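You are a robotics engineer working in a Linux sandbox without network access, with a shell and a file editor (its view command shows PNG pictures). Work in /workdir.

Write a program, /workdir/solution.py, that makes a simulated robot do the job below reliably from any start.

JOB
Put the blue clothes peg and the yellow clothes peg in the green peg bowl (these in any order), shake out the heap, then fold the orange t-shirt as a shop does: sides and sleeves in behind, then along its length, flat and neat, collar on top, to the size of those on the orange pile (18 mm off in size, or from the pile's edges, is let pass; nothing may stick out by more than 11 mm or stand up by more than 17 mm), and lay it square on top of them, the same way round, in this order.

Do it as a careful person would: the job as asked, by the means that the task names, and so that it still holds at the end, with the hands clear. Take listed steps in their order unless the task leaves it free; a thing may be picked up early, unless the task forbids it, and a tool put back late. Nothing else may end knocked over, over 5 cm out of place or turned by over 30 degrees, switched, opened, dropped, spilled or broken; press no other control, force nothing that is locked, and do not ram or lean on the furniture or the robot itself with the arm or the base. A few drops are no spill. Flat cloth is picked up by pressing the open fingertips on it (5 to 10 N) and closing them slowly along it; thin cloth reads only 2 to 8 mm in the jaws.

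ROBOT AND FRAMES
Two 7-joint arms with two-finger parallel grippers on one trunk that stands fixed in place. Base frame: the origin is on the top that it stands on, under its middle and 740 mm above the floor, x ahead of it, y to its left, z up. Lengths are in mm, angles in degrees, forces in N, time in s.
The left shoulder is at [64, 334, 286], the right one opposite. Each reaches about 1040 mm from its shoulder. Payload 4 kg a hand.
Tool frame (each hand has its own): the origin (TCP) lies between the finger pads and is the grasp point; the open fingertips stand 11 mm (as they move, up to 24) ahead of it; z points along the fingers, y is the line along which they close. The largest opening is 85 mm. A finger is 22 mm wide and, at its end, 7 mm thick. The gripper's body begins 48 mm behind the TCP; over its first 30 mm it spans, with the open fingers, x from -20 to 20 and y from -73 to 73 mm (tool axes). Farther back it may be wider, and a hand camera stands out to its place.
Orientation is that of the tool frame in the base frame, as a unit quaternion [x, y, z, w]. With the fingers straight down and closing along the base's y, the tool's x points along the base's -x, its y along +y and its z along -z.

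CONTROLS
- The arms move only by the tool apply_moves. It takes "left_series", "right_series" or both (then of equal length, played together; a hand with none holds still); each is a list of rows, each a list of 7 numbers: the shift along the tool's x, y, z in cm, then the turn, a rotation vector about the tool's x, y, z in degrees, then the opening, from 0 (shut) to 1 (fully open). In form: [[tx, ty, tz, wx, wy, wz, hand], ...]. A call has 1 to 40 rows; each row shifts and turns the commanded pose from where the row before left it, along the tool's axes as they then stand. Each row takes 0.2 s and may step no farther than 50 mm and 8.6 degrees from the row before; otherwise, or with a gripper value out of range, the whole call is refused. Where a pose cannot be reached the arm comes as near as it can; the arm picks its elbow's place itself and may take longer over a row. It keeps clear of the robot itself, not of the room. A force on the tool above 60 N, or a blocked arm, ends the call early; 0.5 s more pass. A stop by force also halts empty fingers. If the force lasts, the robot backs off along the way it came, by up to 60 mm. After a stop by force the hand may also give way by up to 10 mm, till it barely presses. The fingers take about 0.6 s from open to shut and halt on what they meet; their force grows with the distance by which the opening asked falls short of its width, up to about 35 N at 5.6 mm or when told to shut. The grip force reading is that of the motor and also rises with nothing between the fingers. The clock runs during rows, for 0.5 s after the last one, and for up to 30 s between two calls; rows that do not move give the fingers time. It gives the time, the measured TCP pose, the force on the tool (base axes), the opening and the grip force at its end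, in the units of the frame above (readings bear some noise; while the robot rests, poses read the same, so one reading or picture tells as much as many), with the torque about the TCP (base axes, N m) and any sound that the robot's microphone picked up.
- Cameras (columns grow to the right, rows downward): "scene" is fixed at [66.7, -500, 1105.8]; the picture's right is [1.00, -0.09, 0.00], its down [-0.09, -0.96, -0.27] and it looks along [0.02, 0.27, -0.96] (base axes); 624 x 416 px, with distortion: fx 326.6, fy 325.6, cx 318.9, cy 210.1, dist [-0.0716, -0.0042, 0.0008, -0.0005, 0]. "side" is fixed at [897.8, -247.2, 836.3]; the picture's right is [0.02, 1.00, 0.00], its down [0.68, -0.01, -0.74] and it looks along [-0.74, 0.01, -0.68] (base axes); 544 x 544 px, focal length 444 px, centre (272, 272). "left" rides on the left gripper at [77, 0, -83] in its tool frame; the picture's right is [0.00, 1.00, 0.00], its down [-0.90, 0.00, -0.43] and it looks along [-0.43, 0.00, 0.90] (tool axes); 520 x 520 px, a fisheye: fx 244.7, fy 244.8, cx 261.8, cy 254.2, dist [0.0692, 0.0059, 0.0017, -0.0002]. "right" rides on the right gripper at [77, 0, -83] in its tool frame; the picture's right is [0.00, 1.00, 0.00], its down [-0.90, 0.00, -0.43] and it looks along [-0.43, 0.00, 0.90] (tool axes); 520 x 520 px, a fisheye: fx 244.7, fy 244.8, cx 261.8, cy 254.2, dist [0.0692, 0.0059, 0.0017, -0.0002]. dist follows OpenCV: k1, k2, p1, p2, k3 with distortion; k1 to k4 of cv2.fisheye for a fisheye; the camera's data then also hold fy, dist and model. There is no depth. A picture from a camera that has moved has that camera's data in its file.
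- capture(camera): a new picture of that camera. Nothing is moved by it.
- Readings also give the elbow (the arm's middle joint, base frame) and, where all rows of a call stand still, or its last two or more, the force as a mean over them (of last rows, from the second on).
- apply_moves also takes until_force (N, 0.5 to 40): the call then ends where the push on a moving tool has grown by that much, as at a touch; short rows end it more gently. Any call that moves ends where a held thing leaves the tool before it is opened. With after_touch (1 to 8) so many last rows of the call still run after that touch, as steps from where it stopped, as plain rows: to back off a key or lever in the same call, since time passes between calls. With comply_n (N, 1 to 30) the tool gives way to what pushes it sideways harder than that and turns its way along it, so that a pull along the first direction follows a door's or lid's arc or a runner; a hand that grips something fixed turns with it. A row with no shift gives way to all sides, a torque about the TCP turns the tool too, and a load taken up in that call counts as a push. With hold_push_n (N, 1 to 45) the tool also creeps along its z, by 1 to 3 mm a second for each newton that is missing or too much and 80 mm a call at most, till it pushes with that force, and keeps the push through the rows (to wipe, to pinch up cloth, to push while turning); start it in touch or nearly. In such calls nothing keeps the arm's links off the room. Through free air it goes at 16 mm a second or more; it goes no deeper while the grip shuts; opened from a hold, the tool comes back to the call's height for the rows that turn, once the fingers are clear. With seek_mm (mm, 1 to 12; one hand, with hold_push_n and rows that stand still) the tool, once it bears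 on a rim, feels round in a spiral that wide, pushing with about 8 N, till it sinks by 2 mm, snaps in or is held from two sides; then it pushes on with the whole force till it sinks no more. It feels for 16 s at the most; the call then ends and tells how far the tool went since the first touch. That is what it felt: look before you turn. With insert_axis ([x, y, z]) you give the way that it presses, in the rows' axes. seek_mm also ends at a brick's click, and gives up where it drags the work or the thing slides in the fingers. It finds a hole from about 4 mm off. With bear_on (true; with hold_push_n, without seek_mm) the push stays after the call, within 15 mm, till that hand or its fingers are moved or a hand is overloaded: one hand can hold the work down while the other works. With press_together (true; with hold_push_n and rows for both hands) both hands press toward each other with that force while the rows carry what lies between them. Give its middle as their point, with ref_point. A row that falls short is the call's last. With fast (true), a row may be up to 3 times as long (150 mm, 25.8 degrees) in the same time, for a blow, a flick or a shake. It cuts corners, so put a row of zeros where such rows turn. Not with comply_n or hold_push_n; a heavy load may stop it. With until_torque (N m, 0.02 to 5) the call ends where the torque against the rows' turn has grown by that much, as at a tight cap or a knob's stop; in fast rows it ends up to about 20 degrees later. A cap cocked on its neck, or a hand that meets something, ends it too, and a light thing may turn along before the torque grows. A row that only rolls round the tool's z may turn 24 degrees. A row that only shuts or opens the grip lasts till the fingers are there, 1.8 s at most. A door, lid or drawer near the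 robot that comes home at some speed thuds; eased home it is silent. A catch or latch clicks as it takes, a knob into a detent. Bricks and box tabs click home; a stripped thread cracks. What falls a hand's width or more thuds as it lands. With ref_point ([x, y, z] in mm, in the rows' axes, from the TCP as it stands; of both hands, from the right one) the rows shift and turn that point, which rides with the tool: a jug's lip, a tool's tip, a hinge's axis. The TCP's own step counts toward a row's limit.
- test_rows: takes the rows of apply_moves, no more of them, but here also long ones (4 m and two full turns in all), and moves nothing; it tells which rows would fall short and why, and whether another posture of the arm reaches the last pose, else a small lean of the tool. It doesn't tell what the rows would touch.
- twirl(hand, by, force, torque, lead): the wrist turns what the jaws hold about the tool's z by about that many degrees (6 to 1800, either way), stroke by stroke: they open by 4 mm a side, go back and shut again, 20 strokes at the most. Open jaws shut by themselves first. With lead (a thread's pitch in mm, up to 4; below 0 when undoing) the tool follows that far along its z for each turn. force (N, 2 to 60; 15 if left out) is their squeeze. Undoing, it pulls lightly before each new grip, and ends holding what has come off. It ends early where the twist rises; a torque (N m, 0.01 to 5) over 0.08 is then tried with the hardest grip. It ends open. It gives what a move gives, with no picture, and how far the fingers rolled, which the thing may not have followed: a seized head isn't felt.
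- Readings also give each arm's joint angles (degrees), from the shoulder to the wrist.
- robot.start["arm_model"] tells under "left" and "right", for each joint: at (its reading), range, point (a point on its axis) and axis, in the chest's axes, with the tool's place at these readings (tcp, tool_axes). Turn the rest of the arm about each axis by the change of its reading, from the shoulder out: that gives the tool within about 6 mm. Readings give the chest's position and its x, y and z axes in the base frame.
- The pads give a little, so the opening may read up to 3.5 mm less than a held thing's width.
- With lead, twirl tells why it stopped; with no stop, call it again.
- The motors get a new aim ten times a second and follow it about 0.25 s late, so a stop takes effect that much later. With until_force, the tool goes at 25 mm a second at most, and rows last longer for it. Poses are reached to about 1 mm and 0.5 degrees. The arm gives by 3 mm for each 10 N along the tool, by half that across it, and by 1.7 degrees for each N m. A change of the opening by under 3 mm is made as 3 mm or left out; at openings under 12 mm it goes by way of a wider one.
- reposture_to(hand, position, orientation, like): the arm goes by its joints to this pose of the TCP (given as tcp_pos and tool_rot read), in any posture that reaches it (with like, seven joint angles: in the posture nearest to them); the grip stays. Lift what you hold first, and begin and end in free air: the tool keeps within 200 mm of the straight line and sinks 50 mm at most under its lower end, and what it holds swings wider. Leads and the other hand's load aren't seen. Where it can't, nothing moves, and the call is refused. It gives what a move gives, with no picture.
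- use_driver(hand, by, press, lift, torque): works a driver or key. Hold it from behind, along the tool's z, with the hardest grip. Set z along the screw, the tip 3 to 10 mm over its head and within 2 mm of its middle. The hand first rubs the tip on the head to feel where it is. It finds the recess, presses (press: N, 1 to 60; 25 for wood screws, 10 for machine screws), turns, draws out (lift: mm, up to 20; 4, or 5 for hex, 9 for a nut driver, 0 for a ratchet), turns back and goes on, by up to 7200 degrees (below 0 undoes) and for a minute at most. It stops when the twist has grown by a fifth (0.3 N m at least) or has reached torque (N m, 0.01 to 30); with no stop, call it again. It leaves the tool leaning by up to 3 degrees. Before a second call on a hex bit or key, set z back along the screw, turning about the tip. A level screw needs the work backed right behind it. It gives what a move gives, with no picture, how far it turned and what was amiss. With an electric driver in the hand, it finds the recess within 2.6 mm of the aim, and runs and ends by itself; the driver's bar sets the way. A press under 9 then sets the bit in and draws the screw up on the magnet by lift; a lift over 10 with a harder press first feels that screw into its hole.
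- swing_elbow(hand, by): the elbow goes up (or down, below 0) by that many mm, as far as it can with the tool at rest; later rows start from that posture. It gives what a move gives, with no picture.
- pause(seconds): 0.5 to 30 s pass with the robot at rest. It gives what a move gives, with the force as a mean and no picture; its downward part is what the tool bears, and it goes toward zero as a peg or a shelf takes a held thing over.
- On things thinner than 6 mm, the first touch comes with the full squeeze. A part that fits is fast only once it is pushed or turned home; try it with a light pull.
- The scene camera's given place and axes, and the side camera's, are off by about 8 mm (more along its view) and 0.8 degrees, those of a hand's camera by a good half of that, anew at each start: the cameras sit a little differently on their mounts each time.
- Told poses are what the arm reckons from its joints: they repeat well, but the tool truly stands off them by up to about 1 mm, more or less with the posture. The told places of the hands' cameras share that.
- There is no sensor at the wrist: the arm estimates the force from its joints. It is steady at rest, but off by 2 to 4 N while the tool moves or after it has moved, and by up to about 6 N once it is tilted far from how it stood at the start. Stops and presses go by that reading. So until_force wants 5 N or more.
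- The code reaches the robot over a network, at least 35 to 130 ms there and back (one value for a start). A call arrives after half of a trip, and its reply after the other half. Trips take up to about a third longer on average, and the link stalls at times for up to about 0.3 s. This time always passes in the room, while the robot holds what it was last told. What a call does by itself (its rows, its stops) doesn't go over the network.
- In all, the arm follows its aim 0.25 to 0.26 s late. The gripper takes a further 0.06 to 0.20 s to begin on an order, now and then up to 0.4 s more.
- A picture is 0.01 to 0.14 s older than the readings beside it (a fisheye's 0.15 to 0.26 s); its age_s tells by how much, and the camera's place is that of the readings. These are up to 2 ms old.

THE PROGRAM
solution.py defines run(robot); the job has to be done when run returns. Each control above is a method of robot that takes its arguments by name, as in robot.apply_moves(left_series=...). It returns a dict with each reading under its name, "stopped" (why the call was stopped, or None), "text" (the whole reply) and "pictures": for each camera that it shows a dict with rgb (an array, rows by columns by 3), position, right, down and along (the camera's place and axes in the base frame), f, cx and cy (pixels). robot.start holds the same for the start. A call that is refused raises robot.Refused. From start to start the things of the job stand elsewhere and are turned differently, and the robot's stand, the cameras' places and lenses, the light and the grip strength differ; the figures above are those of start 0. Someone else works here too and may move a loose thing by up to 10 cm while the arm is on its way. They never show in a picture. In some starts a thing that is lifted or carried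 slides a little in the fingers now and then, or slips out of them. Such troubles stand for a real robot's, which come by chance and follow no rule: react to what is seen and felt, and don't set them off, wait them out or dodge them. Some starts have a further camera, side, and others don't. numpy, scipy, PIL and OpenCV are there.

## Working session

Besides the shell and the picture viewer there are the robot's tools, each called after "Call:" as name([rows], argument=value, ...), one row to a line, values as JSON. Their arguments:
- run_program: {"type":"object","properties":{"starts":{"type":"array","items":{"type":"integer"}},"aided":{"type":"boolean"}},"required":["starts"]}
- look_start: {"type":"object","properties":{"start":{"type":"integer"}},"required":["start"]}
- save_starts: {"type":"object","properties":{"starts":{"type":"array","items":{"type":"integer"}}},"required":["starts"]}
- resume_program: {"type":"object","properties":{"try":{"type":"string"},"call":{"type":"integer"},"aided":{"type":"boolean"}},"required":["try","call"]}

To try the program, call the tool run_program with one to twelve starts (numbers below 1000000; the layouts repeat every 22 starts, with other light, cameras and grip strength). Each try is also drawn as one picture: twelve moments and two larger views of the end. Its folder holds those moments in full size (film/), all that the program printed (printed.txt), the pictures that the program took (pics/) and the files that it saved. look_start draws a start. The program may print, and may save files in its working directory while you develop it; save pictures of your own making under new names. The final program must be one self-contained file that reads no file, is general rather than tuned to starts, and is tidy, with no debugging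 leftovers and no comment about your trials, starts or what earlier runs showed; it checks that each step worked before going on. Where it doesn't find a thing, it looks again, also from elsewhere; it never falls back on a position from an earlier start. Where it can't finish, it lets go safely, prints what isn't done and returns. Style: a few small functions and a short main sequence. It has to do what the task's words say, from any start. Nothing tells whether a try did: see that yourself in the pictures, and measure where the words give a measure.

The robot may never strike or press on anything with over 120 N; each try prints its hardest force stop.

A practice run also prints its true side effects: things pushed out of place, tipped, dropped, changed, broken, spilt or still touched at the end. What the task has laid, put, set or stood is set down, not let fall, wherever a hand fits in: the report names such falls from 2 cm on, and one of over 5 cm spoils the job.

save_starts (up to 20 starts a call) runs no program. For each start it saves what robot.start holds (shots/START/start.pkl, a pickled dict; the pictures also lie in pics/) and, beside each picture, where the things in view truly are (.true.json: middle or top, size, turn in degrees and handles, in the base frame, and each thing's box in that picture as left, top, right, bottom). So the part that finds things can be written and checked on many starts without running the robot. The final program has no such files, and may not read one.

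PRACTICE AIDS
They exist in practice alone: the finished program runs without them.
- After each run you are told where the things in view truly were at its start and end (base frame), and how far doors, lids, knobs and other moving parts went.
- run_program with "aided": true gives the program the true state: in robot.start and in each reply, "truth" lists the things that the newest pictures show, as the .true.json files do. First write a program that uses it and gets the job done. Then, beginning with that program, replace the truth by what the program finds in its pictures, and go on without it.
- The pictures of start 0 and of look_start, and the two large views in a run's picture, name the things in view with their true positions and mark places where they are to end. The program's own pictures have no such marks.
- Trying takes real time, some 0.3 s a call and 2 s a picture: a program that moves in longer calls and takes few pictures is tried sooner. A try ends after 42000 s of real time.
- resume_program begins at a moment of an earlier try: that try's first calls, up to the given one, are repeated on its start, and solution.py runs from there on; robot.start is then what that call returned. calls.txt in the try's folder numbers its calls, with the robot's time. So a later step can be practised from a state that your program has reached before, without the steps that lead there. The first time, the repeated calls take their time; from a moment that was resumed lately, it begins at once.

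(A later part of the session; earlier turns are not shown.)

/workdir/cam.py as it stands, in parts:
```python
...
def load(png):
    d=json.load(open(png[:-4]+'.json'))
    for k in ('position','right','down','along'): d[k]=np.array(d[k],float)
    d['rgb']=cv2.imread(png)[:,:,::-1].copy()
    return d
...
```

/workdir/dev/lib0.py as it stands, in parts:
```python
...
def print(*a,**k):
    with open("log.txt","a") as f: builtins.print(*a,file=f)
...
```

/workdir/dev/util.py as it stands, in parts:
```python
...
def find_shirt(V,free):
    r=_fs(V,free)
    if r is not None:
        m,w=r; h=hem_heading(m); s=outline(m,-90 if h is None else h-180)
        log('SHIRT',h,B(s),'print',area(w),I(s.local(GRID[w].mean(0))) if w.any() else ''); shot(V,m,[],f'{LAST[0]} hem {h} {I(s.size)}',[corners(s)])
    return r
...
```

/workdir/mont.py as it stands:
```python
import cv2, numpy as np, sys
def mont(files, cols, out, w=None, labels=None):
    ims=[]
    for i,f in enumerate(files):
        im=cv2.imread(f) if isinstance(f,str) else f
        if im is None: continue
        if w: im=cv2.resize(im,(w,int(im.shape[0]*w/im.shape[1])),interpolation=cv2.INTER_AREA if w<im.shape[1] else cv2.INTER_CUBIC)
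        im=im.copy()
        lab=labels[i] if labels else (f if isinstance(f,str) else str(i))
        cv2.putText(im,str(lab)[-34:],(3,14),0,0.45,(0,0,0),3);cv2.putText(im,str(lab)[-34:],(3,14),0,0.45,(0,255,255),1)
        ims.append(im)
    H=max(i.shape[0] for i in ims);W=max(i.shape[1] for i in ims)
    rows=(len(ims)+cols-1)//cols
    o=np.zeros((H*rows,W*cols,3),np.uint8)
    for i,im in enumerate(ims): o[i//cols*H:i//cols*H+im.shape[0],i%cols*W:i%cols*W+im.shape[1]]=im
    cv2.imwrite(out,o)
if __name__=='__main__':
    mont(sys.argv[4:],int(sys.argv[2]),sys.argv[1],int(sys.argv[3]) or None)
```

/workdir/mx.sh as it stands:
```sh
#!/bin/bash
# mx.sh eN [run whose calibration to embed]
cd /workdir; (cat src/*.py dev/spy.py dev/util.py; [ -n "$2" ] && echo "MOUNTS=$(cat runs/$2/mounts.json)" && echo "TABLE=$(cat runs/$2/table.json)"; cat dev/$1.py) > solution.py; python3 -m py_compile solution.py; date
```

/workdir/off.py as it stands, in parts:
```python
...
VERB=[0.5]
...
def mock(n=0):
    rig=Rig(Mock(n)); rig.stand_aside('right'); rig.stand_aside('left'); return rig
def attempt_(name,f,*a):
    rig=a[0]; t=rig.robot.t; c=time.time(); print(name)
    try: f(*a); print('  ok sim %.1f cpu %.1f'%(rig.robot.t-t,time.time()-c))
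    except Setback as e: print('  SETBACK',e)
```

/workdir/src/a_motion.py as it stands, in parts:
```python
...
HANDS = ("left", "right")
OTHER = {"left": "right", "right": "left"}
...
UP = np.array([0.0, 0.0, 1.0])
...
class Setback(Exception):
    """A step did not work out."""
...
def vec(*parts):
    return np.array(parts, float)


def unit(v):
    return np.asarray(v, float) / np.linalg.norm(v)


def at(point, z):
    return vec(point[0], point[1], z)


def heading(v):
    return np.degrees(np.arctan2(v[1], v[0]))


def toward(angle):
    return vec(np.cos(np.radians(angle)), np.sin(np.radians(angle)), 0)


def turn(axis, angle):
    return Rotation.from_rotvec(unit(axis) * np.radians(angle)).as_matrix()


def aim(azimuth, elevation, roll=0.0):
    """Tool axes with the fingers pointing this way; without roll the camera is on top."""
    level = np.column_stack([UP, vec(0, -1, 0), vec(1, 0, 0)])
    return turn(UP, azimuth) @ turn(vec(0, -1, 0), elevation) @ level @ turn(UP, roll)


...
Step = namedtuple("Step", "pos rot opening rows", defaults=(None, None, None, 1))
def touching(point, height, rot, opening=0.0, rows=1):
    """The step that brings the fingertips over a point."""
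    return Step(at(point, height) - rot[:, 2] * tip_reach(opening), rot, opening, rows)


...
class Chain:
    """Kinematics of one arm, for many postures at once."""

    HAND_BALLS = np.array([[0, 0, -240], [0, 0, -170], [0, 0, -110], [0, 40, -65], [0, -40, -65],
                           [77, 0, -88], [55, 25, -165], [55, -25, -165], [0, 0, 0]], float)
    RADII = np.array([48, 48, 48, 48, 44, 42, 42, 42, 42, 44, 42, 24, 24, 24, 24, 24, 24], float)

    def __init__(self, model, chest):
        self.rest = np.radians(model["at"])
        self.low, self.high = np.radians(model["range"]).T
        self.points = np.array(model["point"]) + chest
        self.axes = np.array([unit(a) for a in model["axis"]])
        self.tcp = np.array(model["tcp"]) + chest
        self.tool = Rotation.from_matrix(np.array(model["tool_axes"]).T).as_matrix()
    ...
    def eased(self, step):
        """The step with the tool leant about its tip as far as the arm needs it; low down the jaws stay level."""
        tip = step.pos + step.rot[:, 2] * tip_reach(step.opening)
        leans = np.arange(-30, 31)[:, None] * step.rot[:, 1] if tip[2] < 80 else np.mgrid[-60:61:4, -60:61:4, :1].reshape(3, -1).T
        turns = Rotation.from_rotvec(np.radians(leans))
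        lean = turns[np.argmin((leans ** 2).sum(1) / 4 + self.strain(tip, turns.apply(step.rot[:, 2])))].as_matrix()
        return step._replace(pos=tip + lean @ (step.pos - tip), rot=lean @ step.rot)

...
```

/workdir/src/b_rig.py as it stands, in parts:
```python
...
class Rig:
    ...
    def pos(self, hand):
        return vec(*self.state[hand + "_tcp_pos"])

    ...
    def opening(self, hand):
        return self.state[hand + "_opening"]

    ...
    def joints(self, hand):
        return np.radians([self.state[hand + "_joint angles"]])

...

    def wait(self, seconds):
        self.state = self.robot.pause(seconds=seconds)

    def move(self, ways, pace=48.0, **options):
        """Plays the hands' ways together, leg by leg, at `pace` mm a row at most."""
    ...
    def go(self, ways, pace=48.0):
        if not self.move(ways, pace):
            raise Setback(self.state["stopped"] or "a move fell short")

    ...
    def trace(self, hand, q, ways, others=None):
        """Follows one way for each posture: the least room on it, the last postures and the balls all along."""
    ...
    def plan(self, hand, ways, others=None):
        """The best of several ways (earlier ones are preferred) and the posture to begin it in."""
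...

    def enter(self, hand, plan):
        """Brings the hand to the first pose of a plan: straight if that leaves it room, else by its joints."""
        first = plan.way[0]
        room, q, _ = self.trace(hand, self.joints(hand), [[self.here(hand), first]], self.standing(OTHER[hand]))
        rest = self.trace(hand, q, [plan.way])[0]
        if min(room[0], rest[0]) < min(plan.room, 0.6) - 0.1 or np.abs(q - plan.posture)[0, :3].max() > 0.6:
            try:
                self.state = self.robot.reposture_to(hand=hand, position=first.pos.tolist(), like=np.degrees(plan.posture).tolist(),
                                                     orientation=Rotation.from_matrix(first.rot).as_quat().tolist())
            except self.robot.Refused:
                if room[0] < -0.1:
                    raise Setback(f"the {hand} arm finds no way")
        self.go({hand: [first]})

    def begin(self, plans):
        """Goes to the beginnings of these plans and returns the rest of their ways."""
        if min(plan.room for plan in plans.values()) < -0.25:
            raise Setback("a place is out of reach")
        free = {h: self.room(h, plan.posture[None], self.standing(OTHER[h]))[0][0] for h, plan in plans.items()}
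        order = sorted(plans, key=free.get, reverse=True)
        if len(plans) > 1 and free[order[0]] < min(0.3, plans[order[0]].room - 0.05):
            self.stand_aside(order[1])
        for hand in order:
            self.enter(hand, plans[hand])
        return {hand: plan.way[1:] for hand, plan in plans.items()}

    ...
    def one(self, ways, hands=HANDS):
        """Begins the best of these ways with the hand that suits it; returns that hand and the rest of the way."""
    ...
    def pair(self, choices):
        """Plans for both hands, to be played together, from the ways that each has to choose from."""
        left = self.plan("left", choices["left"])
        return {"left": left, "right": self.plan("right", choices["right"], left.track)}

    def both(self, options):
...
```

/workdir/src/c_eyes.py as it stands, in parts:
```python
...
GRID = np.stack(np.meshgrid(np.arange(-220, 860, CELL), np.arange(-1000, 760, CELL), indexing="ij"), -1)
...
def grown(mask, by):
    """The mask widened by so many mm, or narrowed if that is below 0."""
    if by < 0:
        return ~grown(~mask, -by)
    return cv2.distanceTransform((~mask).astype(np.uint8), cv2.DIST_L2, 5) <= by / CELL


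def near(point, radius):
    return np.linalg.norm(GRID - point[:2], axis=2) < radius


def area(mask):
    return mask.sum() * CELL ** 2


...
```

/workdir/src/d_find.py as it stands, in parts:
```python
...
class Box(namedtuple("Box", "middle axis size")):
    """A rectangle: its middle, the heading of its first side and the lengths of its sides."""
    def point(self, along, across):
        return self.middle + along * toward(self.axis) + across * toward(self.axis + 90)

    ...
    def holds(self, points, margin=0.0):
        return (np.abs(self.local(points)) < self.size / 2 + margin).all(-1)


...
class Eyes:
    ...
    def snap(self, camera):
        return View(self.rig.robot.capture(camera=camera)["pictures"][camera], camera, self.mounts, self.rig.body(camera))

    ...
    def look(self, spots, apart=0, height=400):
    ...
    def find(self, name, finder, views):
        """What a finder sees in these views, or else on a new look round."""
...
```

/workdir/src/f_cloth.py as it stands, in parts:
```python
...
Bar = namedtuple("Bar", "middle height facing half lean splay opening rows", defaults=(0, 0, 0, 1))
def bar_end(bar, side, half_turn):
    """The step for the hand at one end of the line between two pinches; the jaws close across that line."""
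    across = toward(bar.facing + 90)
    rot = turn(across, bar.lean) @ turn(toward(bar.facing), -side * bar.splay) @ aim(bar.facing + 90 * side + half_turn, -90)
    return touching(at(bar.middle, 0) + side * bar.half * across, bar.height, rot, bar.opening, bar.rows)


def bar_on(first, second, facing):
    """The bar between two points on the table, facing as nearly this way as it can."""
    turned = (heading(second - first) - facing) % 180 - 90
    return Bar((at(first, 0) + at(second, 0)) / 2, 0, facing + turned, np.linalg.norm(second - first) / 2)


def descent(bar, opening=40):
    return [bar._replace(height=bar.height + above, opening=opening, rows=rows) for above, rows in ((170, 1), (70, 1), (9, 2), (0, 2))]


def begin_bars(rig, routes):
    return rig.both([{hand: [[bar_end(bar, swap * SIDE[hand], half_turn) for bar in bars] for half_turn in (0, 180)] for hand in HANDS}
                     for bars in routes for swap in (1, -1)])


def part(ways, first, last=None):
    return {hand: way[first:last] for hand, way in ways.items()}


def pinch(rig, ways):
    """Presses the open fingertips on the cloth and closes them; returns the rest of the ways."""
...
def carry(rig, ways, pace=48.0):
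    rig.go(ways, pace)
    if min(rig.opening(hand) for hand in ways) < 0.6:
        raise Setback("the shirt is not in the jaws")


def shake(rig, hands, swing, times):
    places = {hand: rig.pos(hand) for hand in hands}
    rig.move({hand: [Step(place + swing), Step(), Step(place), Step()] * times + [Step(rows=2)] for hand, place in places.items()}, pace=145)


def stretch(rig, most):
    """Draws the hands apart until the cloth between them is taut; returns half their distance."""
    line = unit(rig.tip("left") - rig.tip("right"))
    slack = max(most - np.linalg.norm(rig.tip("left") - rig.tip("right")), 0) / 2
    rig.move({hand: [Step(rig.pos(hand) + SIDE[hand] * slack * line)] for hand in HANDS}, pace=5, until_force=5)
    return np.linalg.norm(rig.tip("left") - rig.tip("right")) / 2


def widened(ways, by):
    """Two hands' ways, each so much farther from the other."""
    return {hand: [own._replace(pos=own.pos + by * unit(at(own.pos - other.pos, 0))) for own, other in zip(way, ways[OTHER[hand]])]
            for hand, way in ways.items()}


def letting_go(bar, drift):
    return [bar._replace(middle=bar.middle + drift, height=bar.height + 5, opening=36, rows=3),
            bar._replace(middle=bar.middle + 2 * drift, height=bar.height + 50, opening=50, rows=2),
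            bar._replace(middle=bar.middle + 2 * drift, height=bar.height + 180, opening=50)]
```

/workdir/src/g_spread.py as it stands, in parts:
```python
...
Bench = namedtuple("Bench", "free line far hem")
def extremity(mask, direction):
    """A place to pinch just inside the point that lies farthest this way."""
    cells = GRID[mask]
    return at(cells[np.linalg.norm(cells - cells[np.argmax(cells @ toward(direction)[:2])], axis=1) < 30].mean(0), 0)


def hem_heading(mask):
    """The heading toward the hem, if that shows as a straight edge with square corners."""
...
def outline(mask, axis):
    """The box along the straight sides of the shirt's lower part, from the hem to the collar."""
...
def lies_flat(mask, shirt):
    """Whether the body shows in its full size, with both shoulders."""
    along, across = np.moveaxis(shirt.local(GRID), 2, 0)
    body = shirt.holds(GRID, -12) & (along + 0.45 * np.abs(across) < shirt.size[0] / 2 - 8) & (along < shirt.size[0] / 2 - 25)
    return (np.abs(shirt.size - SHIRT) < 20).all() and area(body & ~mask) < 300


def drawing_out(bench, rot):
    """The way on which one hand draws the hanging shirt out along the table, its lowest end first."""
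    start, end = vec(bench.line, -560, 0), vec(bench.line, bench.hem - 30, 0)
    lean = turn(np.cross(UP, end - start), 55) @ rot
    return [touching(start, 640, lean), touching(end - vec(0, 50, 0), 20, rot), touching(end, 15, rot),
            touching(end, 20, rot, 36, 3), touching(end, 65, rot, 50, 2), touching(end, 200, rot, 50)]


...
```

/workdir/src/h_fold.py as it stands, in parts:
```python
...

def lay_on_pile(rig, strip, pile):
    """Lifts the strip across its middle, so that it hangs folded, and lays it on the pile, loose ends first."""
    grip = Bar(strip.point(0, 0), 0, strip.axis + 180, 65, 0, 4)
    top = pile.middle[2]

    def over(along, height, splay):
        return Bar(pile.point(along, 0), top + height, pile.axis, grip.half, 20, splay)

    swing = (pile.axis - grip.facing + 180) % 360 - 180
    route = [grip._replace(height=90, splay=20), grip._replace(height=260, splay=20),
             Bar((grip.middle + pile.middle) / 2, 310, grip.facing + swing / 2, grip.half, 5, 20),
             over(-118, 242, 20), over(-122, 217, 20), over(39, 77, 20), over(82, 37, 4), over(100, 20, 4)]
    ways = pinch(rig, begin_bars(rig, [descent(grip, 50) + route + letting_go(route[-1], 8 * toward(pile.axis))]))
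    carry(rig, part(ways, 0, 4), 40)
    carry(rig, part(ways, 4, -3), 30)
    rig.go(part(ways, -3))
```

View /workdir/runs/042_start4/film.png

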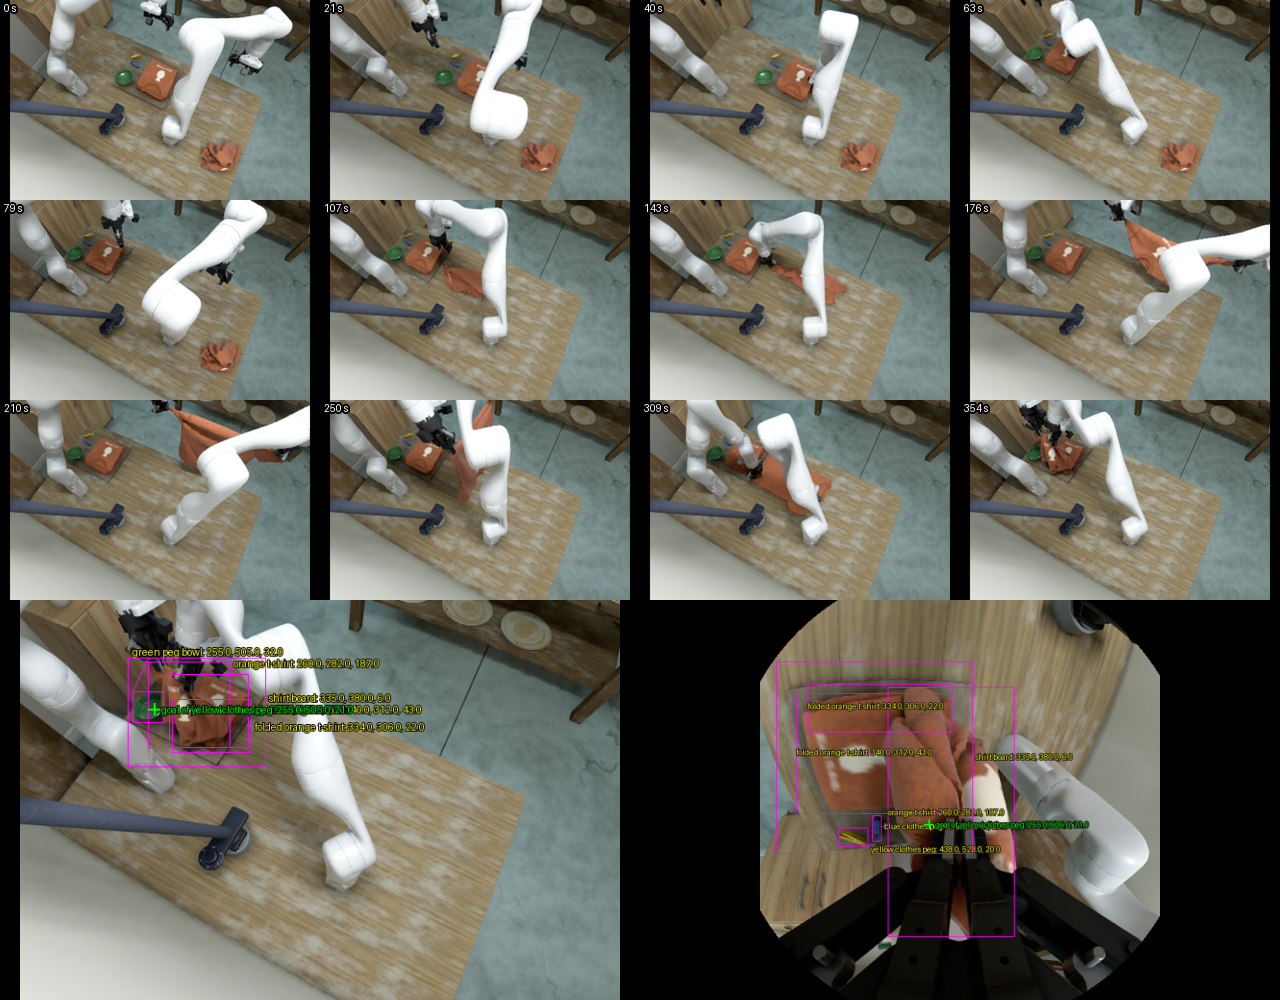

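```bash
cd /workdir && python3 - <<'E'
p='src/b_rig.py'; s=open(p).read()
s=s.replace('''    def enter(self, hand, plan):
        """Brings the hand to the first pose of a plan: straight if that leaves it room, else by its joints."""''','''    def enter(self, hand, plan, others=None):
        """Brings the hand to the first pose of a plan, straight if that leaves it room; returns the track ahead of it."""''')
s=s.replace("rest = self.trace(hand, q, [plan.way])[0]","rest = self.trace(hand, q, [plan.way], others)[0]")
s=s.replace("< min(plan.room, 0.6) - 0.1 or","< min(plan.room - 0.03, 0.6) or")
s=s.replace('''        self.go({hand: [first]})
''','''        self.go({hand: [first]})
        return self.trace(hand, self.joints(hand), [plan.way])[2][0]
''')
s=s.replace("plans.values()) < -0.25:","plans.values()) < -0.05:")
s=s.replace('''        for hand in order:
            self.enter(hand, plans[hand])
''','''        tracks = {hand: plan.track for hand, plan in plans.items()}
        for hand in order:
            tracks[hand] = self.enter(hand, plans[hand], tracks.get(OTHER[hand]))
''')
s=s.replace('''        left = self.plan("left", choices["left"])
        return {"left": left, "right": self.plan("right", choices["right"], left.track)}
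''','''        plans = {"left": self.plan("left", choices["left"])}
        for hand in ("right", "left", "right"):
            plans[hand] = self.plan(hand, choices[hand], plans[OTHER[hand]].track)
            if not -0.7 < plans[hand].room < 0.7:
                break
        return plans
''')
open(p,'w').write(s)
E
cat > t8.py <<'E'
from off import *
VERB[0]=.95
def lay(rig,strip,pile,s0,s1,lean,half=65):
    grip = Bar(strip.point(0, 0), 0, strip.axis + 180, half, 0, s0)
    top = pile.middle[2]
    over=lambda along,height,splay: Bar(pile.point(along, 0), top + height, pile.axis, grip.half, lean, splay)
    swing = (pile.axis - grip.facing + 180) % 360 - 180
    route = [grip._replace(height=90, splay=s1), grip._replace(height=260, splay=s1),
             Bar((grip.middle + pile.middle) / 2, 310, grip.facing + swing *.75, grip.half, 5, s1),
             over(-118, 242, s1), over(-122, 217, s1), over(39, 77, s1), over(82, 37, s0), over(100, 20, s0)]
    w=begin_bars(rig, [descent(grip, 50) + route + letting_go(route[-1], 8 * toward(pile.axis))]); rig.go(w)
for cx,px_ in ((345,350),(345,315),(309,315)):
  for s0,s1 in ((4,20),(8,22),(11,25)):
    attempt_(f'lay {cx} {px_} {s0} {s1}',lay,mock(),Box(vec(cx,-55,0),-90,vec(470,342)),Box(vec(px_,311,48),0,vec(230,205)),s0,s1,20)
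E
./py t8.py; grep -a -B1 -A12 'STEP lay_on' runs/042_start4/log.txt | grep plan; grep '^191' runs/042_start4/texts.txt
```

```text
lay 345 350 4 20
   left room -0.10 at leg 1.00 miss 0 alone 3.35 q[36, 40, -41, 106, 41, 48, -99] p[279, -55, 91] z[7, 0, -100]
   right room -0.10 at leg 1.00 miss 0 alone 3.35 q[34, 36, -4, 100, 0, 47, -37] p[411, -55, 91] z[-7, 0, -100]
  SETBACK a place is out of reach
lay 345 350 8 22
   left room 0.30 at leg 1.00 miss 0 alone 3.34 q[40, 39, -38, 108, 44, 46, -104] p[277, -55, 91] z[14, 0, -99]
   right room 0.30 at leg 1.00 miss 0 alone 3.34 q[31, 38, -6, 97, -2, 52, -35] p[413, -55, 91] z[-14, 0, -99]
  ok sim 15.0 cpu 1.4
lay 345 350 11 25
   left room 0.61 at leg 1.00 miss 0 alone 3.11 q[41, 39, -40, 109, 50, 48, -111] p[276, -55, 91] z[19, 0, -98]
   right room 0.61 at leg 1.00 miss 0 alone 3.32 q[29, 40, -7, 94, -3, 56, -33] p[414, -55, 91] z[-19, 0, -98]
  ok sim 14.8 cpu 1.5
lay 345 315 4 20
   left room -0.10 at leg 1.00 miss 0 alone 3.35 q[36, 40, -41, 106, 41, 48, -99] p[279, -55, 91] z[7, 0, -100]
   right room -0.10 at leg 1.00 miss 0 alone 3.35 q[34, 36, -4, 100, 0, 47, -37] p[411, -55, 91] z[-7, 0, -100]
  SETBACK a place is out of reach
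lay 345 315 8 22
   left room 0.30 at leg 0.50 miss 0 alone 2.78 q[68, 27, 4, 106, 8, 44, -70] p[277, -55, 141] z[14, 0, -99]
   right room 0.30 at leg 0.50 miss 0 alone 4.59 q[31, 34, -6, 94, -2, 59, -35] p[413, -55, 141] z[-14, 0, -99]
  ok sim 18.8 cpu 1.5
lay 345 315 11 25
   left room 0.61 at leg 0.75 miss 0 alone 2.86 q[64, 29, -5, 109, 20, 40, -83] p[276, -55, 116] z[19, 0, -98]
   right room 0.61 at leg 0.75 miss 0 alone 3.94 q[29, 38, -7, 92, -3, 59, -33] p[414, -55, 116] z[-19, 0, -98]
  ok sim 14.8 cpu 1.5
lay 309 315 4 20
   left room -0.10 at leg 1.00 miss 0 alone 2.62 q[69, 31, 2, 110, 4, 37, -70] p[243, -55, 91] z[7, 0, -100]
   right room -0.10 at leg 1.00 miss 0 alone 3.35 q[37, 33, -3, 106, -1, 44, -39] p[375, -55, 91] z[-7, 0, -100]
  SETBACK a place is out of reach
lay 309 315 8 22
   left room 0.30 at leg 0.75 miss 0 alone 2.56 q[66, 29, -6, 110, 16, 40, -83] p[241, -55, 116] z[14, 0, -99]
   right room 0.30 at leg 0.75 miss 0 alone 3.96 q[34, 33, -5, 101, -3, 52, -36] p[377, -55, 116] z[-14, 0, -99]
  ok sim 15.0 cpu 1.5
lay 309 315 11 25
   left room 0.61 at leg 1.00 miss 0 alone 2.70 q[42, 40, -45, 111, 53, 50, -119] p[240, -55, 91] z[19, 0, -98]
   right room 0.61 at leg 1.00 miss 0 alone 3.32 q[32, 37, -6, 100, -4, 52, -34] p[378, -55, 91] z[-19, 0, -98]
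  ok sim 15.0 cpu 1.5
   plan left room 1.00 way [] of 2 cpu 0.15
   plan right room -0.10 way [] of 2 cpu 0.18
   plan left room 1.00 way [] of 2 cpu 0.15
   plan right room -2.63 way [] of 2 cpu 0.18
191 apply_moves ['right hand out of reach, approached as far as the arm can: row 20 (row 20: the arm would meet the other arm; short by 20.0 mm and 4.0 degrees)', "left joints allow a turn about the tool's z of: [70.0, -270.0]", "right joints allow a turn about the tool's z of: [40.0, -350.0]"]
```

```bash
cd /workdir && python3 - <<'E'
p='src/a_motion.py'; s=open(p).read()
s=s.replace("44, 42, 24, 24, 24, 24, 24, 24], float)","44, 42, 24, 24, 34, 24, 24, 24], float)")
open(p,'w').write(s)
p='src/b_rig.py'; s=open(p).read()
s=s.replace('''    def wait(self''','''    def holds(self, hand):
        return self.asked[hand] < 12 and self.opening(hand) > self.asked[hand] + 0.6

    def wait(self''')
open(p,'w').write(s)
p='src/f_cloth.py'; s=open(p).read()
s=s.replace("if min(rig.opening(hand) for hand in ways) < 0.6:","if not all(rig.holds(hand) for hand in ways):")
open(p,'w').write(s)
p='src/g_spread.py'; s=open(p).read()
a=s.index("def drawing_out")
s=s[:a]+'''def laying(run, height):
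    """Distances from the end, heights and leans of a back swing that lands the low end first, and of the draw after it."""
    return [(run, height, 25), (run + 145, height, 38), (run + 145, height, 38), (run + 145, height - 75, 38),
            (run + 95, height - 175, 35), (45, 45, 5), (0, 12, 0)]


def lay_down(rig, ways):
    carry(rig, part(ways, 0, -5), 149)
    carry(rig, part(ways, -5, -3))
    rig.go(part(ways, -3))


def drawing_out(bench, yaw, run):
    """The way on which one hand lays the hanging shirt out along the table."""
    end, rot = vec(bench.line, bench.hem - 30, 0), aim(yaw, -90)
    way = [touching(end - vec(0, short, 0), z, turn(vec(-1, 0, 0), 1.3 * lean) @ rot) for short, z, lean in laying(run, 630)]
    return way + [touching(end, 18, rot, 36, 3), touching(end, 65, rot, 50, 2), touching(end, 200, rot, 50)]


def trail(rig, bench, point, facing):
    """Lifts the shirt by one pinch, shakes it and draws it out."""
    bars = descent(Bar(point, point[2], facing, 0), 45) + [Bar(point, point[2] + 200, facing, 0)]
    hand, way = rig.one([[bar_end(bar, 1, half_turn) for bar in bars] + drawing_out(bench, yaw, run)
                         for yaw, run in ((0, 480), (-60, 480), (60, 480), (-60, 250)) for half_turn in (0, 180)])
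    ways = pinch(rig, {hand: way})
    carry(rig, part(ways, 0, 2), 70)
    shake(rig, [hand], 90 * UP, 2)
    lay_down(rig, part(ways, 2))


def fling(rig, grip, routes, widest):
    """Lifts the shirt by two pinches to the start of a route, draws it taut, shakes it and lays it behind the hands."""
    def whole(route):
        halfway = Bar((grip.middle + route[0].middle) / 2, 0.7 * route[0].height, (grip.facing + route[0].facing) / 2, grip.half)
        return descent(grip) + [grip._replace(height=120), halfway] + route + letting_go(route[-1], 0)

    ways = pinch(rig, begin_bars(rig, [whole(route) for route in routes]))
    carry(rig, part(ways, 0, 3), 70)
    ways = widened(part(ways, 2), stretch(rig, widest) - grip.half - 8)
    rig.go(part(ways, 0, 1))
    shake(rig, HANDS, 70 * unit(routes[0][-1].middle - routes[0][0].middle) + 40 * UP, 2)
    lay_down(rig, part(ways, 1))


def by_a_corner(rig, bench, mask, variety=0):
    """Takes the corner that points to the nearer arm, or one so many degrees farther round."""
    middle = at(GRID[mask].mean(0), 0)
    foot = rig.chain["left" if middle[1] > 200 else "right"].foot
    handy = mask & grown(bench.free, -30) & near(foot, 760) & ~near(foot, 115) & ~near(vec(0, 0), 190)
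    if not handy.any():
        raise Setback("the shirt is out of reach")
    direction = heading(foot - middle) + variety
    trail(rig, bench, extremity(handy, direction), direction - 90)


def by_the_end(rig, bench, mask):
    trail(rig, bench, extremity(mask, -90), 0)


def fling_inward(rig, bench, first, second, drop):
    """Lays the shirt toward the robot, so that what hung lowest, this far below the hands, lies farthest out."""
    grip = bar_on(first, second, 0)
    hang = Bar(vec(bench.far, -330, 0), drop + 70, 0, grip.half, -17)
    end = Bar(vec(170, -330, 0), 18, 0, grip.half)
    fling(rig, grip, [[hang, hang._replace(height=drop, rows=2), end._replace(height=max(18, drop - bench.far + 160)), end]], 640)


def by_both_ends(rig, bench, mask):
    fling_inward(rig, bench, extremity(mask, -90), extremity(mask, 90), 330)


def by_the_sleeves(rig, bench, mask):
    tip = extremity(mask, 0)
    other = max((extremity(mask, direction) for direction in (100, -100)), key=lambda p: np.linalg.norm(p - tip))
    fling_inward(rig, bench, tip, other, 400)


def by_the_hem(rig, bench, mask, turn_over=False):
    """Swings the collar out to the right and draws the hem toward the pile."""
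    hem = (hem_heading(mask) + 90) % 360 - 90
    along = GRID @ toward(hem)[:2]
    grip = bar_on(*[extremity(mask & (along > along[mask].max() - 110), hem + side) for side in (40, -40)], hem)
    routes = [[Bar(vec(bench.line, bench.hem - short, 0), z, facing, grip.half, lean * toward(facing)[1]) for short, z, lean in laying(250, 515)]
              for facing in ((270, -90) if turn_over else (90, 270, -90))]
    fling(rig, grip, routes, 420)


def next_hold(mask, done):
    """How to take the shirt up next, given its shape and the holds so far."""
    if hem_heading(mask) is not None and done[-3:] != [by_the_hem] * 3:
        return by_the_hem
    if done[-1:] in ([by_a_corner], [by_the_end]):
        return by_both_ends if np.ptp(GRID[mask][:, 1]) > 520 or done[-2:] == [by_the_end] * 2 else by_the_end
    return by_the_sleeves if done[-1:] == [by_both_ends] else by_a_corner


def see_shirt(eyes, bench):
    views = eyes.look({"left": (bench.line, bench.hem - 150), "right": (bench.line - 30, -380)}) + [eyes.snap("scene")]
    return eyes.find("shirt", lambda seen: find_shirt(seen, bench.free), views)


def open_hands(rig, hands):
    for hand in hands:
        above = Step(at(rig.pos(hand), max(rig.pos(hand)[2], 230)), rig.rot(hand), 50)
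        rig.move({hand: [Step(opening=max(rig.asked[hand], 30), rows=3), rig.chain[hand].eased(above)]})


def retrieve(rig, bench):
    """After a setback, lays out on the table what still hangs from a hand."""
    bearers = [hand for hand in HANDS if rig.holds(hand) and rig.tip(hand)[2] > 60][-1:]
    open_hands(rig, [hand for hand in HANDS if hand not in bearers])
    if bearers:
        hand, way = rig.one([drawing_out(bench, yaw, run) for run in (480, 250) for yaw in (0, -90, 90, 180)], bearers)
        lay_down(rig, {hand: way})


def shake_out(rig, eyes, bench):
    """Works the shirt until it lies flat, print up, with its hem toward the pile; returns its outline."""
    done = []
    while len(done) < 9:
        mask, mark = see_shirt(eyes, bench)
        hem = hem_heading(mask)
        shirt = None if hem is None else outline(mask, hem - 180)
        flat = shirt is not None and lies_flat(mask, shirt)
        if flat and area(mark) > 800 and abs(hem - 90) < 12 and abs(shirt.middle[0] - bench.line) < 40:
            return shirt
        hold = next_hold(mask, done)
        manner = {by_a_corner: [150 * done.count(hold)], by_the_hem: [flat and area(mark) <= 800]}.get(hold, [])
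        done.append(hold)
        try:
            hold(rig, bench, mask, *manner)
        except Setback as setback:
            print("Taking the shirt anew:", setback)
            done.append(None)
            retrieve(rig, bench)
    raise Setback("the shirt does not come to lie flat")
'''
open(p,'w').write(s)
p='src/h_fold.py'; s=open(p).read()
a=s.index("def lay_on_pile")
s=s[:a]+'''def lay_on_pile(rig, strip, pile):
    """Lifts the strip across its middle, so that it hangs folded, and lays it on the pile, loose ends first."""
    grip = Bar(strip.point(0, 0), 0, strip.axis + 180, 70, 0, 12)
    top = pile.middle[2]

    def over(along, height, splay):
        return Bar(pile.point(along, 0), top + height, pile.axis, grip.half, 20, splay)

    swing = (pile.axis - grip.facing + 180) % 360 - 180
    route = [grip._replace(height=90, splay=26), grip._replace(height=260, splay=26),
             Bar((grip.middle + pile.middle) / 2, 320, grip.facing + 0.75 * swing, grip.half, 5, 26),
             over(-122, 255, 26), over(-126, 222, 26), over(39, 77, 26), over(86, 37, 12), over(104, 20, 12)]
    ways = pinch(rig, begin_bars(rig, [descent(grip, 50) + route + letting_go(route[-1], 8 * toward(pile.axis))]))
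    carry(rig, part(ways, 0, 4), 40)
    carry(rig, part(ways, 4, -3), 30)
    rig.go(part(ways, -3))
'''
open(p,'w').write(s)
E
cat > t3.py <<'E'
from off import *
from tr import things
rig=mock()
M=lambda r,k: np.load(f'runs/040_start{r}/m{k:02d}.npz')['mask']
for cx in (345,309):
    bench=Bench(GRID[...,0]<cx+171,cx,cx+121,150)
    for name,f,m in (('corner',by_a_corner,M(1,1)),('corner',by_a_corner,np.roll(M(1,1),(-24,20),(0,1))),('corner',by_a_corner,np.roll(M(1,1),(-66,8),(0,1))),('end',by_the_end,M(1,2)),('D',by_both_ends,M(1,3)),('S',by_the_sleeves,M(1,4)),('H',by_the_hem,M(1,5)),('H2',by_the_hem,M(4,6))):
        attempt_(name,f,rig,bench,m)
    attempt_('flip',by_the_hem,rig,bench,M(4,6),True)
    s=Box(vec(cx,-62,0),-90,vec(470,342))
    attempt_('lay',lay_on_pile,rig,s,Box(vec(315,311,48),3,vec(230,205)))
E
./py t3.py
```

```text
corner
  ok sim 22.8 cpu 1.3
corner
  ok sim 22.8 cpu 1.3
corner
  ok sim 23.0 cpu 1.3
end
  ok sim 26.4 cpu 1.2
D
  ok sim 27.6 cpu 0.6
S
  ok sim 22.8 cpu 0.6
H
   left room 0.40 at leg 8.00 miss 0 alone 2.25 q[71, 12, 0, 63, -13, 69, -70] p[187, -230, 534] z[0, -62, -79]
   right room 0.40 at leg 8.00 miss 0 alone 0.64 q[4, 17, -51, 61, 52, 108, -47] p[493, -234, 535] z[40, -45, -80]
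  ok sim 28.0 cpu 3.1
H2
  ok sim 32.0 cpu 3.4
flip
   left room -0.24 at leg 5.50 miss 0 alone 1.69 q[54, 1, 12, 79, -13, 95, 2] p[265, 50, 461] z[-9, -22, -97]
   right room -0.24 at leg 5.50 miss 0 alone 1.33 q[39, 13, -4, 65, 16, 100, 91] p[419, -113, 461] z[20, -18, -96]
  SETBACK a place is out of reach
lay
  ok sim 28.2 cpu 0.7
corner
  ok sim 22.8 cpu 1.3
corner
  ok sim 22.8 cpu 1.3
corner
  ok sim 23.0 cpu 1.3
end
  ok sim 25.6 cpu 1.2
D
  ok sim 22.0 cpu 0.6
S
  ok sim 22.8 cpu 0.6
H
  ok sim 28.0 cpu 1.2
H2
  ok sim 32.0 cpu 1.1
flip
   left room -0.18 at leg 5.62 miss 0 alone 1.88 q[56, -2, 4, 79, -14, 93, -19] p[216, 15, 480] z[-8, -27, -96]
   right room -0.18 at leg 5.62 miss 0 alone 1.34 q[41, 11, -4, 65, 16, 100, 102] p[410, -110, 480] z[23, -14, -96]
  SETBACK a place is out of reach
lay
  ok sim 28.2 cpu 0.7
```

```bash
cd /workdir && python3 - <<'E'
p='src/g_spread.py'; s=open(p).read()
s=s.replace('''        halfway = Bar((grip.middle + route[0].middle) / 2, 0.7 * route[0].height, (grip.facing + route[0].facing) / 2, grip.half)
        return descent(grip) + [grip._replace(height=120), halfway] + route + letting_go(route[-1], 0)
''','''        rise = [Bar(*[a + share * (b - a) for a, b in zip(grip, route[0])])._replace(height=height * route[0].height)
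                for share, height in ((0, 0.25), (0.25, 0.6), (0.5, 0.8), (0.75, 0.95))]
        return descent(grip) + rise + route + letting_go(route[-1], 0)
''')
s=s.replace('''    carry(rig, part(ways, 0, 3), 70)
    ways = widened(part(ways, 2),''','''    carry(rig, part(ways, 0, 5), 70)
    ways = widened(part(ways, 4),''')
open(p,'w').write(s)
E
./py t3.py | grep -A3 flip; ./mx.sh e17
```

```text
flip
   left room 0.43 at leg 9.50 miss 0 alone 2.29 q[63, 12, -12, 63, -8, 68, -73] p[185, -230, 534] z[0, -62, -79]
   right room 0.43 at leg 9.50 miss 0 alone 0.63 q[4, 18, -50, 61, 53, 108, 133] p[496, -234, 535] z[40, -45, -80]
  ok sim 40.5 cpu 2.7
--
flip
   left room 0.47 at leg 3.00 miss 0 alone 0.47 q[24, 44, 4, 100, -5, 36, 164] p[506, 157, 23] z[0, 0, -100]
   right room 0.49 at leg 11.00 miss 0 alone 1.25 q[22, 14, -18, 71, 34, 101, 140] p[464, -234, 461] z[23, -44, -87]
  ok sim 40.5 cpu 2.8
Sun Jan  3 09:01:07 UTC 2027
```

Call:
run_program(starts=[6,7,8,9,11,21], aided=true)

```text
start 6: the program ran to its end; ended at 433 s after 217 calls; force stops 0; side effects: pile board was pushed out of place; picture: runs/043_start6/film.png
truly, at the start (base frame, mm): blue clothes peg middle [406.0, 39.0, 20.0], turned 75.0 degrees; green peg bowl middle [286.0, 45.0, 32.0], turned 87.0 degrees; yellow clothes peg middle [481.0, 56.0, 20.0], turned 99.0 degrees; orange t-shirt middle [78.0, -630.0, 35.0], its own corners (two of the hem, then the upper outer ends) [[156.0, -613.0, 2.0], [87.0, -653.0, 2.0], [33.0, -540.0, 1.0], [156.0, -683.0, 3.0]], the middle of its top edge [-26.0, -607.0, 2.0], 18% lying open; folded orange t-shirt middle [363.0, -151.0, 43.0], turned 89.0 degrees; folded orange t-shirt middle [357.0, -157.0, 22.0],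 turned 86.0 degrees; shirt board middle [360.0, -84.0, 6.0], turned 87.0 degrees
truly, at the end (base frame, mm): blue clothes peg middle [403.0, 503.0, 20.0], turned 77.0 degrees; green peg bowl middle [283.0, 506.0, 32.0], turned 89.0 degrees; yellow clothes peg middle [478.0, 521.0, 20.0], turned 100.0 degrees; orange t-shirt middle [373.0, 312.0, 68.0], its own corners (two of the hem, then the upper outer ends) [[256.0, 259.0, 60.0], [285.0, 386.0, 77.0], [318.0, 320.0, 82.0], [318.0, 298.0, 63.0]], the middle of its top edge [258.0, 305.0, 55.0], 29% lying open; folded orange t-shirt middle [364.0, 312.0, 43.0], turned 90.0 degrees; folded orange t-shirt middle [358.0, 306.0, 22.0], turned 87.0 degrees; shirt board middle [360.0, 380.0, 6.0], turned 89.0 degrees
truly, parts that move: light switch rocker turns from -7 (shut) to 7 (open) degrees: 7 at the start, 7 to 7 on the way, 7 at the end

start 7: the program ran to its end; ended at 412 s after 214 calls; force stops 0; side effects: pile board was pushed out of place; class tee is still touched; picture: runs/043_start7/film.png
truly, at the start (base frame, mm): blue clothes peg middle [318.0, 110.0, 20.0], turned 79.0 degrees; green peg bowl middle [223.0, 112.0, 32.0], turned -86.0 degrees; yellow clothes peg middle [390.0, 124.0, 20.0], turned 124.0 degrees; orange t-shirt middle [20.0, -582.0, 35.0], its own corners (two of the hem, then the upper outer ends) [[98.0, -599.0, 2.0], [19.0, -606.0, 2.0], [19.0, -481.0, 1.0], [68.0, -663.0, 3.0]], the middle of its top edge [-64.0, -517.0, 2.0], 18% lying open; folded orange t-shirt middle [286.0, -82.0, 43.0], turned 92.0 degrees; folded orange t-shirt middle [280.0, -89.0, 22.0], turned 89.0 degrees; shirt board middle [280.0, -15.0, 6.0], turned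 91.0 degrees
truly, at the end (base frame, mm): blue clothes peg middle [357.0, 504.0, 20.0], turned 76.0 degrees; green peg bowl middle [262.0, 510.0, 32.0], turned -89.0 degrees; yellow clothes peg middle [429.0, 515.0, 20.0], turned 122.0 degrees; orange t-shirt middle [218.0, 270.0, 198.0], its own corners (two of the hem, then the upper outer ends) [[246.0, 188.0, 71.0], [201.0, 326.0, 87.0], [232.0, 284.0, 160.0], [240.0, 251.0, 114.0]], the middle of its top edge [214.0, 271.0, 83.0], 10% lying open; folded orange t-shirt middle [316.0, 313.0, 43.0], turned 89.0 degrees; folded orange t-shirt middle [310.0, 307.0, 22.0], turned 87.0 degrees; shirt board middle [313.0, 381.0, 6.0], turned 88.0 degrees
truly, parts that move: light switch rocker turns from -7 (shut) to 7 (open) degrees: 7 at the start, 7 to 7 on the way, 7 at the end

start 8: the program ran to its end; ended at 416 s after 216 calls; force stops 0; side effects: pile board was pushed out of place; class tee is still touched; picture: runs/043_start8/film.png
truly, at the start (base frame, mm): blue clothes peg middle [328.0, 59.0, 20.0], turned 84.0 degrees; green peg bowl middle [209.0, 46.0, 32.0], turned 96.0 degrees; yellow clothes peg middle [388.0, 65.0, 20.0], turned 108.0 degrees; orange t-shirt middle [159.0, -632.0, 35.0], its own corners (two of the hem, then the upper outer ends) [[237.0, -616.0, 2.0], [168.0, -654.0, 2.0], [116.0, -540.0, 1.0], [235.0, -686.0, 3.0]], the middle of its top edge [55.0, -606.0, 2.0], 18% lying open; folded orange t-shirt middle [313.0, -136.0, 43.0], turned 97.0 degrees; folded orange t-shirt middle [308.0, -143.0, 22.0], turned 94.0 degrees; shirt board middle [301.0, -70.0, 6.0], turned 96.0 degrees
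truly, at the end (base frame, mm): blue clothes peg middle [338.0, 505.0, 20.0], turned 81.0 degrees; green peg bowl middle [218.0, 498.0, 32.0], turned 93.0 degrees; yellow clothes peg middle [398.0, 509.0, 20.0], turned 105.0 degrees; orange t-shirt middle [215.0, 272.0, 202.0], its own corners (two of the hem, then the upper outer ends) [[230.0, 228.0, 75.0], [210.0, 329.0, 82.0], [226.0, 277.0, 152.0], [243.0, 257.0, 146.0]], the middle of its top edge [209.0, 258.0, 80.0], 10% lying open; folded orange t-shirt middle [315.0, 312.0, 43.0], turned 95.0 degrees; folded orange t-shirt middle [310.0, 305.0, 22.0], turned 92.0 degrees; shirt board middle [306.0, 379.0, 6.0], turned 93.0 degrees

start 9: the program ran to its end; ended at 426 s after 219 calls; force stops 0; side effects: pile board was pushed out of place; class tee is still touched; picture: runs/043_start9/film.png
truly, at the start (base frame, mm): blue clothes peg middle [359.0, 105.0, 20.0], turned 86.0 degrees; green peg bowl middle [231.0, 100.0, 32.0], turned -120.0 degrees; yellow clothes peg middle [419.0, 113.0, 20.0], turned 110.0 degrees; orange t-shirt middle [128.0, -570.0, 35.0], its own corners (two of the hem, then the upper outer ends) [[202.0, -601.0, 2.0], [123.0, -593.0, 2.0], [145.0, -470.0, 1.0], [161.0, -658.0, 3.0]], the middle of its top edge [58.0, -490.0, 2.0], 18% lying open; folded orange t-shirt middle [351.0, -90.0, 43.0], turned 99.0 degrees; folded orange t-shirt middle [346.0, -97.0, 22.0], turned 96.0 degrees; shirt board middle [337.0, -24.0, 6.0], turned 98.0 degrees
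truly, at the end (base frame, mm): blue clothes peg middle [368.0, 505.0, 20.0], turned 82.0 degrees; green peg bowl middle [240.0, 508.0, 32.0], turned -124.0 degrees; yellow clothes peg middle [428.0, 508.0, 20.0], turned 106.0 degrees; orange t-shirt middle [229.0, 304.0, 167.0], its own corners (two of the hem, then the upper outer ends) [[241.0, 255.0, 55.0], [231.0, 391.0, 54.0], [237.0, 302.0, 116.0], [252.0, 298.0, 103.0]], the middle of its top edge [222.0, 307.0, 47.0], 10% lying open; folded orange t-shirt middle [346.0, 311.0, 43.0], turned 95.0 degrees; folded orange t-shirt middle [341.0, 305.0, 22.0], turned 92.0 degrees; shirt board middle [337.0, 378.0, 6.0], turned 94.0 degrees

start 11: the program ran to its end; ended at 401 s after 211 calls; force stops 0; side effects: pile board was pushed out of place; class tee is still touched; picture: runs/043_start11/film.png
truly, at the start (base frame, mm): blue clothes peg middle [329.0, -53.0, 20.0], turned 77.0 degrees; green peg bowl middle [209.0, -52.0, 32.0], turned 89.0 degrees; yellow clothes peg middle [389.0, -54.0, 20.0], turned 101.0 degrees; orange t-shirt middle [15.0, -792.0, 35.0], its own corners (two of the hem, then the upper outer ends) [[94.0, -803.0, 2.0], [16.0, -816.0, 2.0], [5.0, -692.0, 1.0], [69.0, -869.0, 3.0]], the middle of its top edge [-74.0, -734.0, 2.0], 18% lying open; folded orange t-shirt middle [292.0, -245.0, 43.0], turned 91.0 degrees; shirt board middle [287.0, -178.0, 6.0], turned 89.0 degrees; folded orange t-shirt middle [286.0, -251.0, 22.0], turned 88.0 degrees
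truly, at the end (base frame, mm): blue clothes peg middle [365.0, 503.0, 20.0], turned 75.0 degrees; green peg bowl middle [245.0, 508.0, 32.0], turned 87.0 degrees; yellow clothes peg middle [425.0, 500.0, 20.0], turned 99.0 degrees; orange t-shirt middle [318.0, 74.0, 199.0], its own corners (two of the hem, then the upper outer ends) [[344.0, 64.0, 90.0], [285.0, 121.0, 86.0], [306.0, 74.0, 128.0], [331.0, 77.0, 132.0]], the middle of its top edge [315.0, 46.0, 76.0], 10% lying open; folded orange t-shirt middle [322.0, 312.0, 43.0], turned 89.0 degrees; folded orange t-shirt middle [316.0, 306.0, 22.0], turned 86.0 degrees; shirt board middle [320.0, 380.0, 6.0], turned 88.0 degrees
truly, parts that move: light switch rocker turns from -7 (shut) to 7 (open) degrees: 7 at the start, 7 to 7 on the way, 7 at the end

start 21: the program ran to its end; ended at 432 s after 219 calls; force stops 0; side effects: pile board was pushed out of place; class tee is still touched; picture: runs/043_start21/film.png
truly, at the start (base frame, mm): blue clothes peg middle [379.0, 121.0, 20.0], turned -114.0 degrees; green peg bowl middle [256.0, 93.0, 32.0], turned 89.0 degrees; yellow clothes peg middle [436.0, 91.0, 20.0], turned 101.0 degrees; orange t-shirt middle [106.0, -557.0, 35.0], its own corners (two of the hem, then the upper outer ends) [[183.0, -581.0, 2.0], [103.0, -581.0, 2.0], [113.0, -457.0, 1.0], [148.0, -642.0, 3.0]], the middle of its top edge [28.0, -485.0, 2.0], 18% lying open; folded orange t-shirt middle [338.0, -100.0, 43.0], turned 90.0 degrees; shirt board middle [334.0, -33.0, 6.0], turned 89.0 degrees; folded orange t-shirt middle [333.0, -106.0, 22.0], turned 88.0 degrees
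truly, at the end (base frame, mm): blue clothes peg middle [383.0, 534.0, 20.0], turned -114.0 degrees; green peg bowl middle [260.0, 506.0, 32.0], turned 89.0 degrees; yellow clothes peg middle [440.0, 502.0, 20.0], turned 101.0 degrees; orange t-shirt middle [215.0, 317.0, 166.0], its own corners (two of the hem, then the upper outer ends) [[207.0, 262.0, 44.0], [217.0, 392.0, 54.0], [233.0, 342.0, 102.0], [238.0, 292.0, 99.0]], the middle of its top edge [176.0, 315.0, 52.0], 12% lying open; folded orange t-shirt middle [341.0, 312.0, 43.0], turned 90.0 degrees; folded orange t-shirt middle [335.0, 306.0, 22.0], turned 87.0 degrees; shirt board middle [337.0, 380.0, 6.0], turned 89.0 degrees
truly, parts that move: light switch rocker turns from -7 (shut) to 7 (open) degrees: 7 at the start, 7 to 7 on the way, 7 at the end
```

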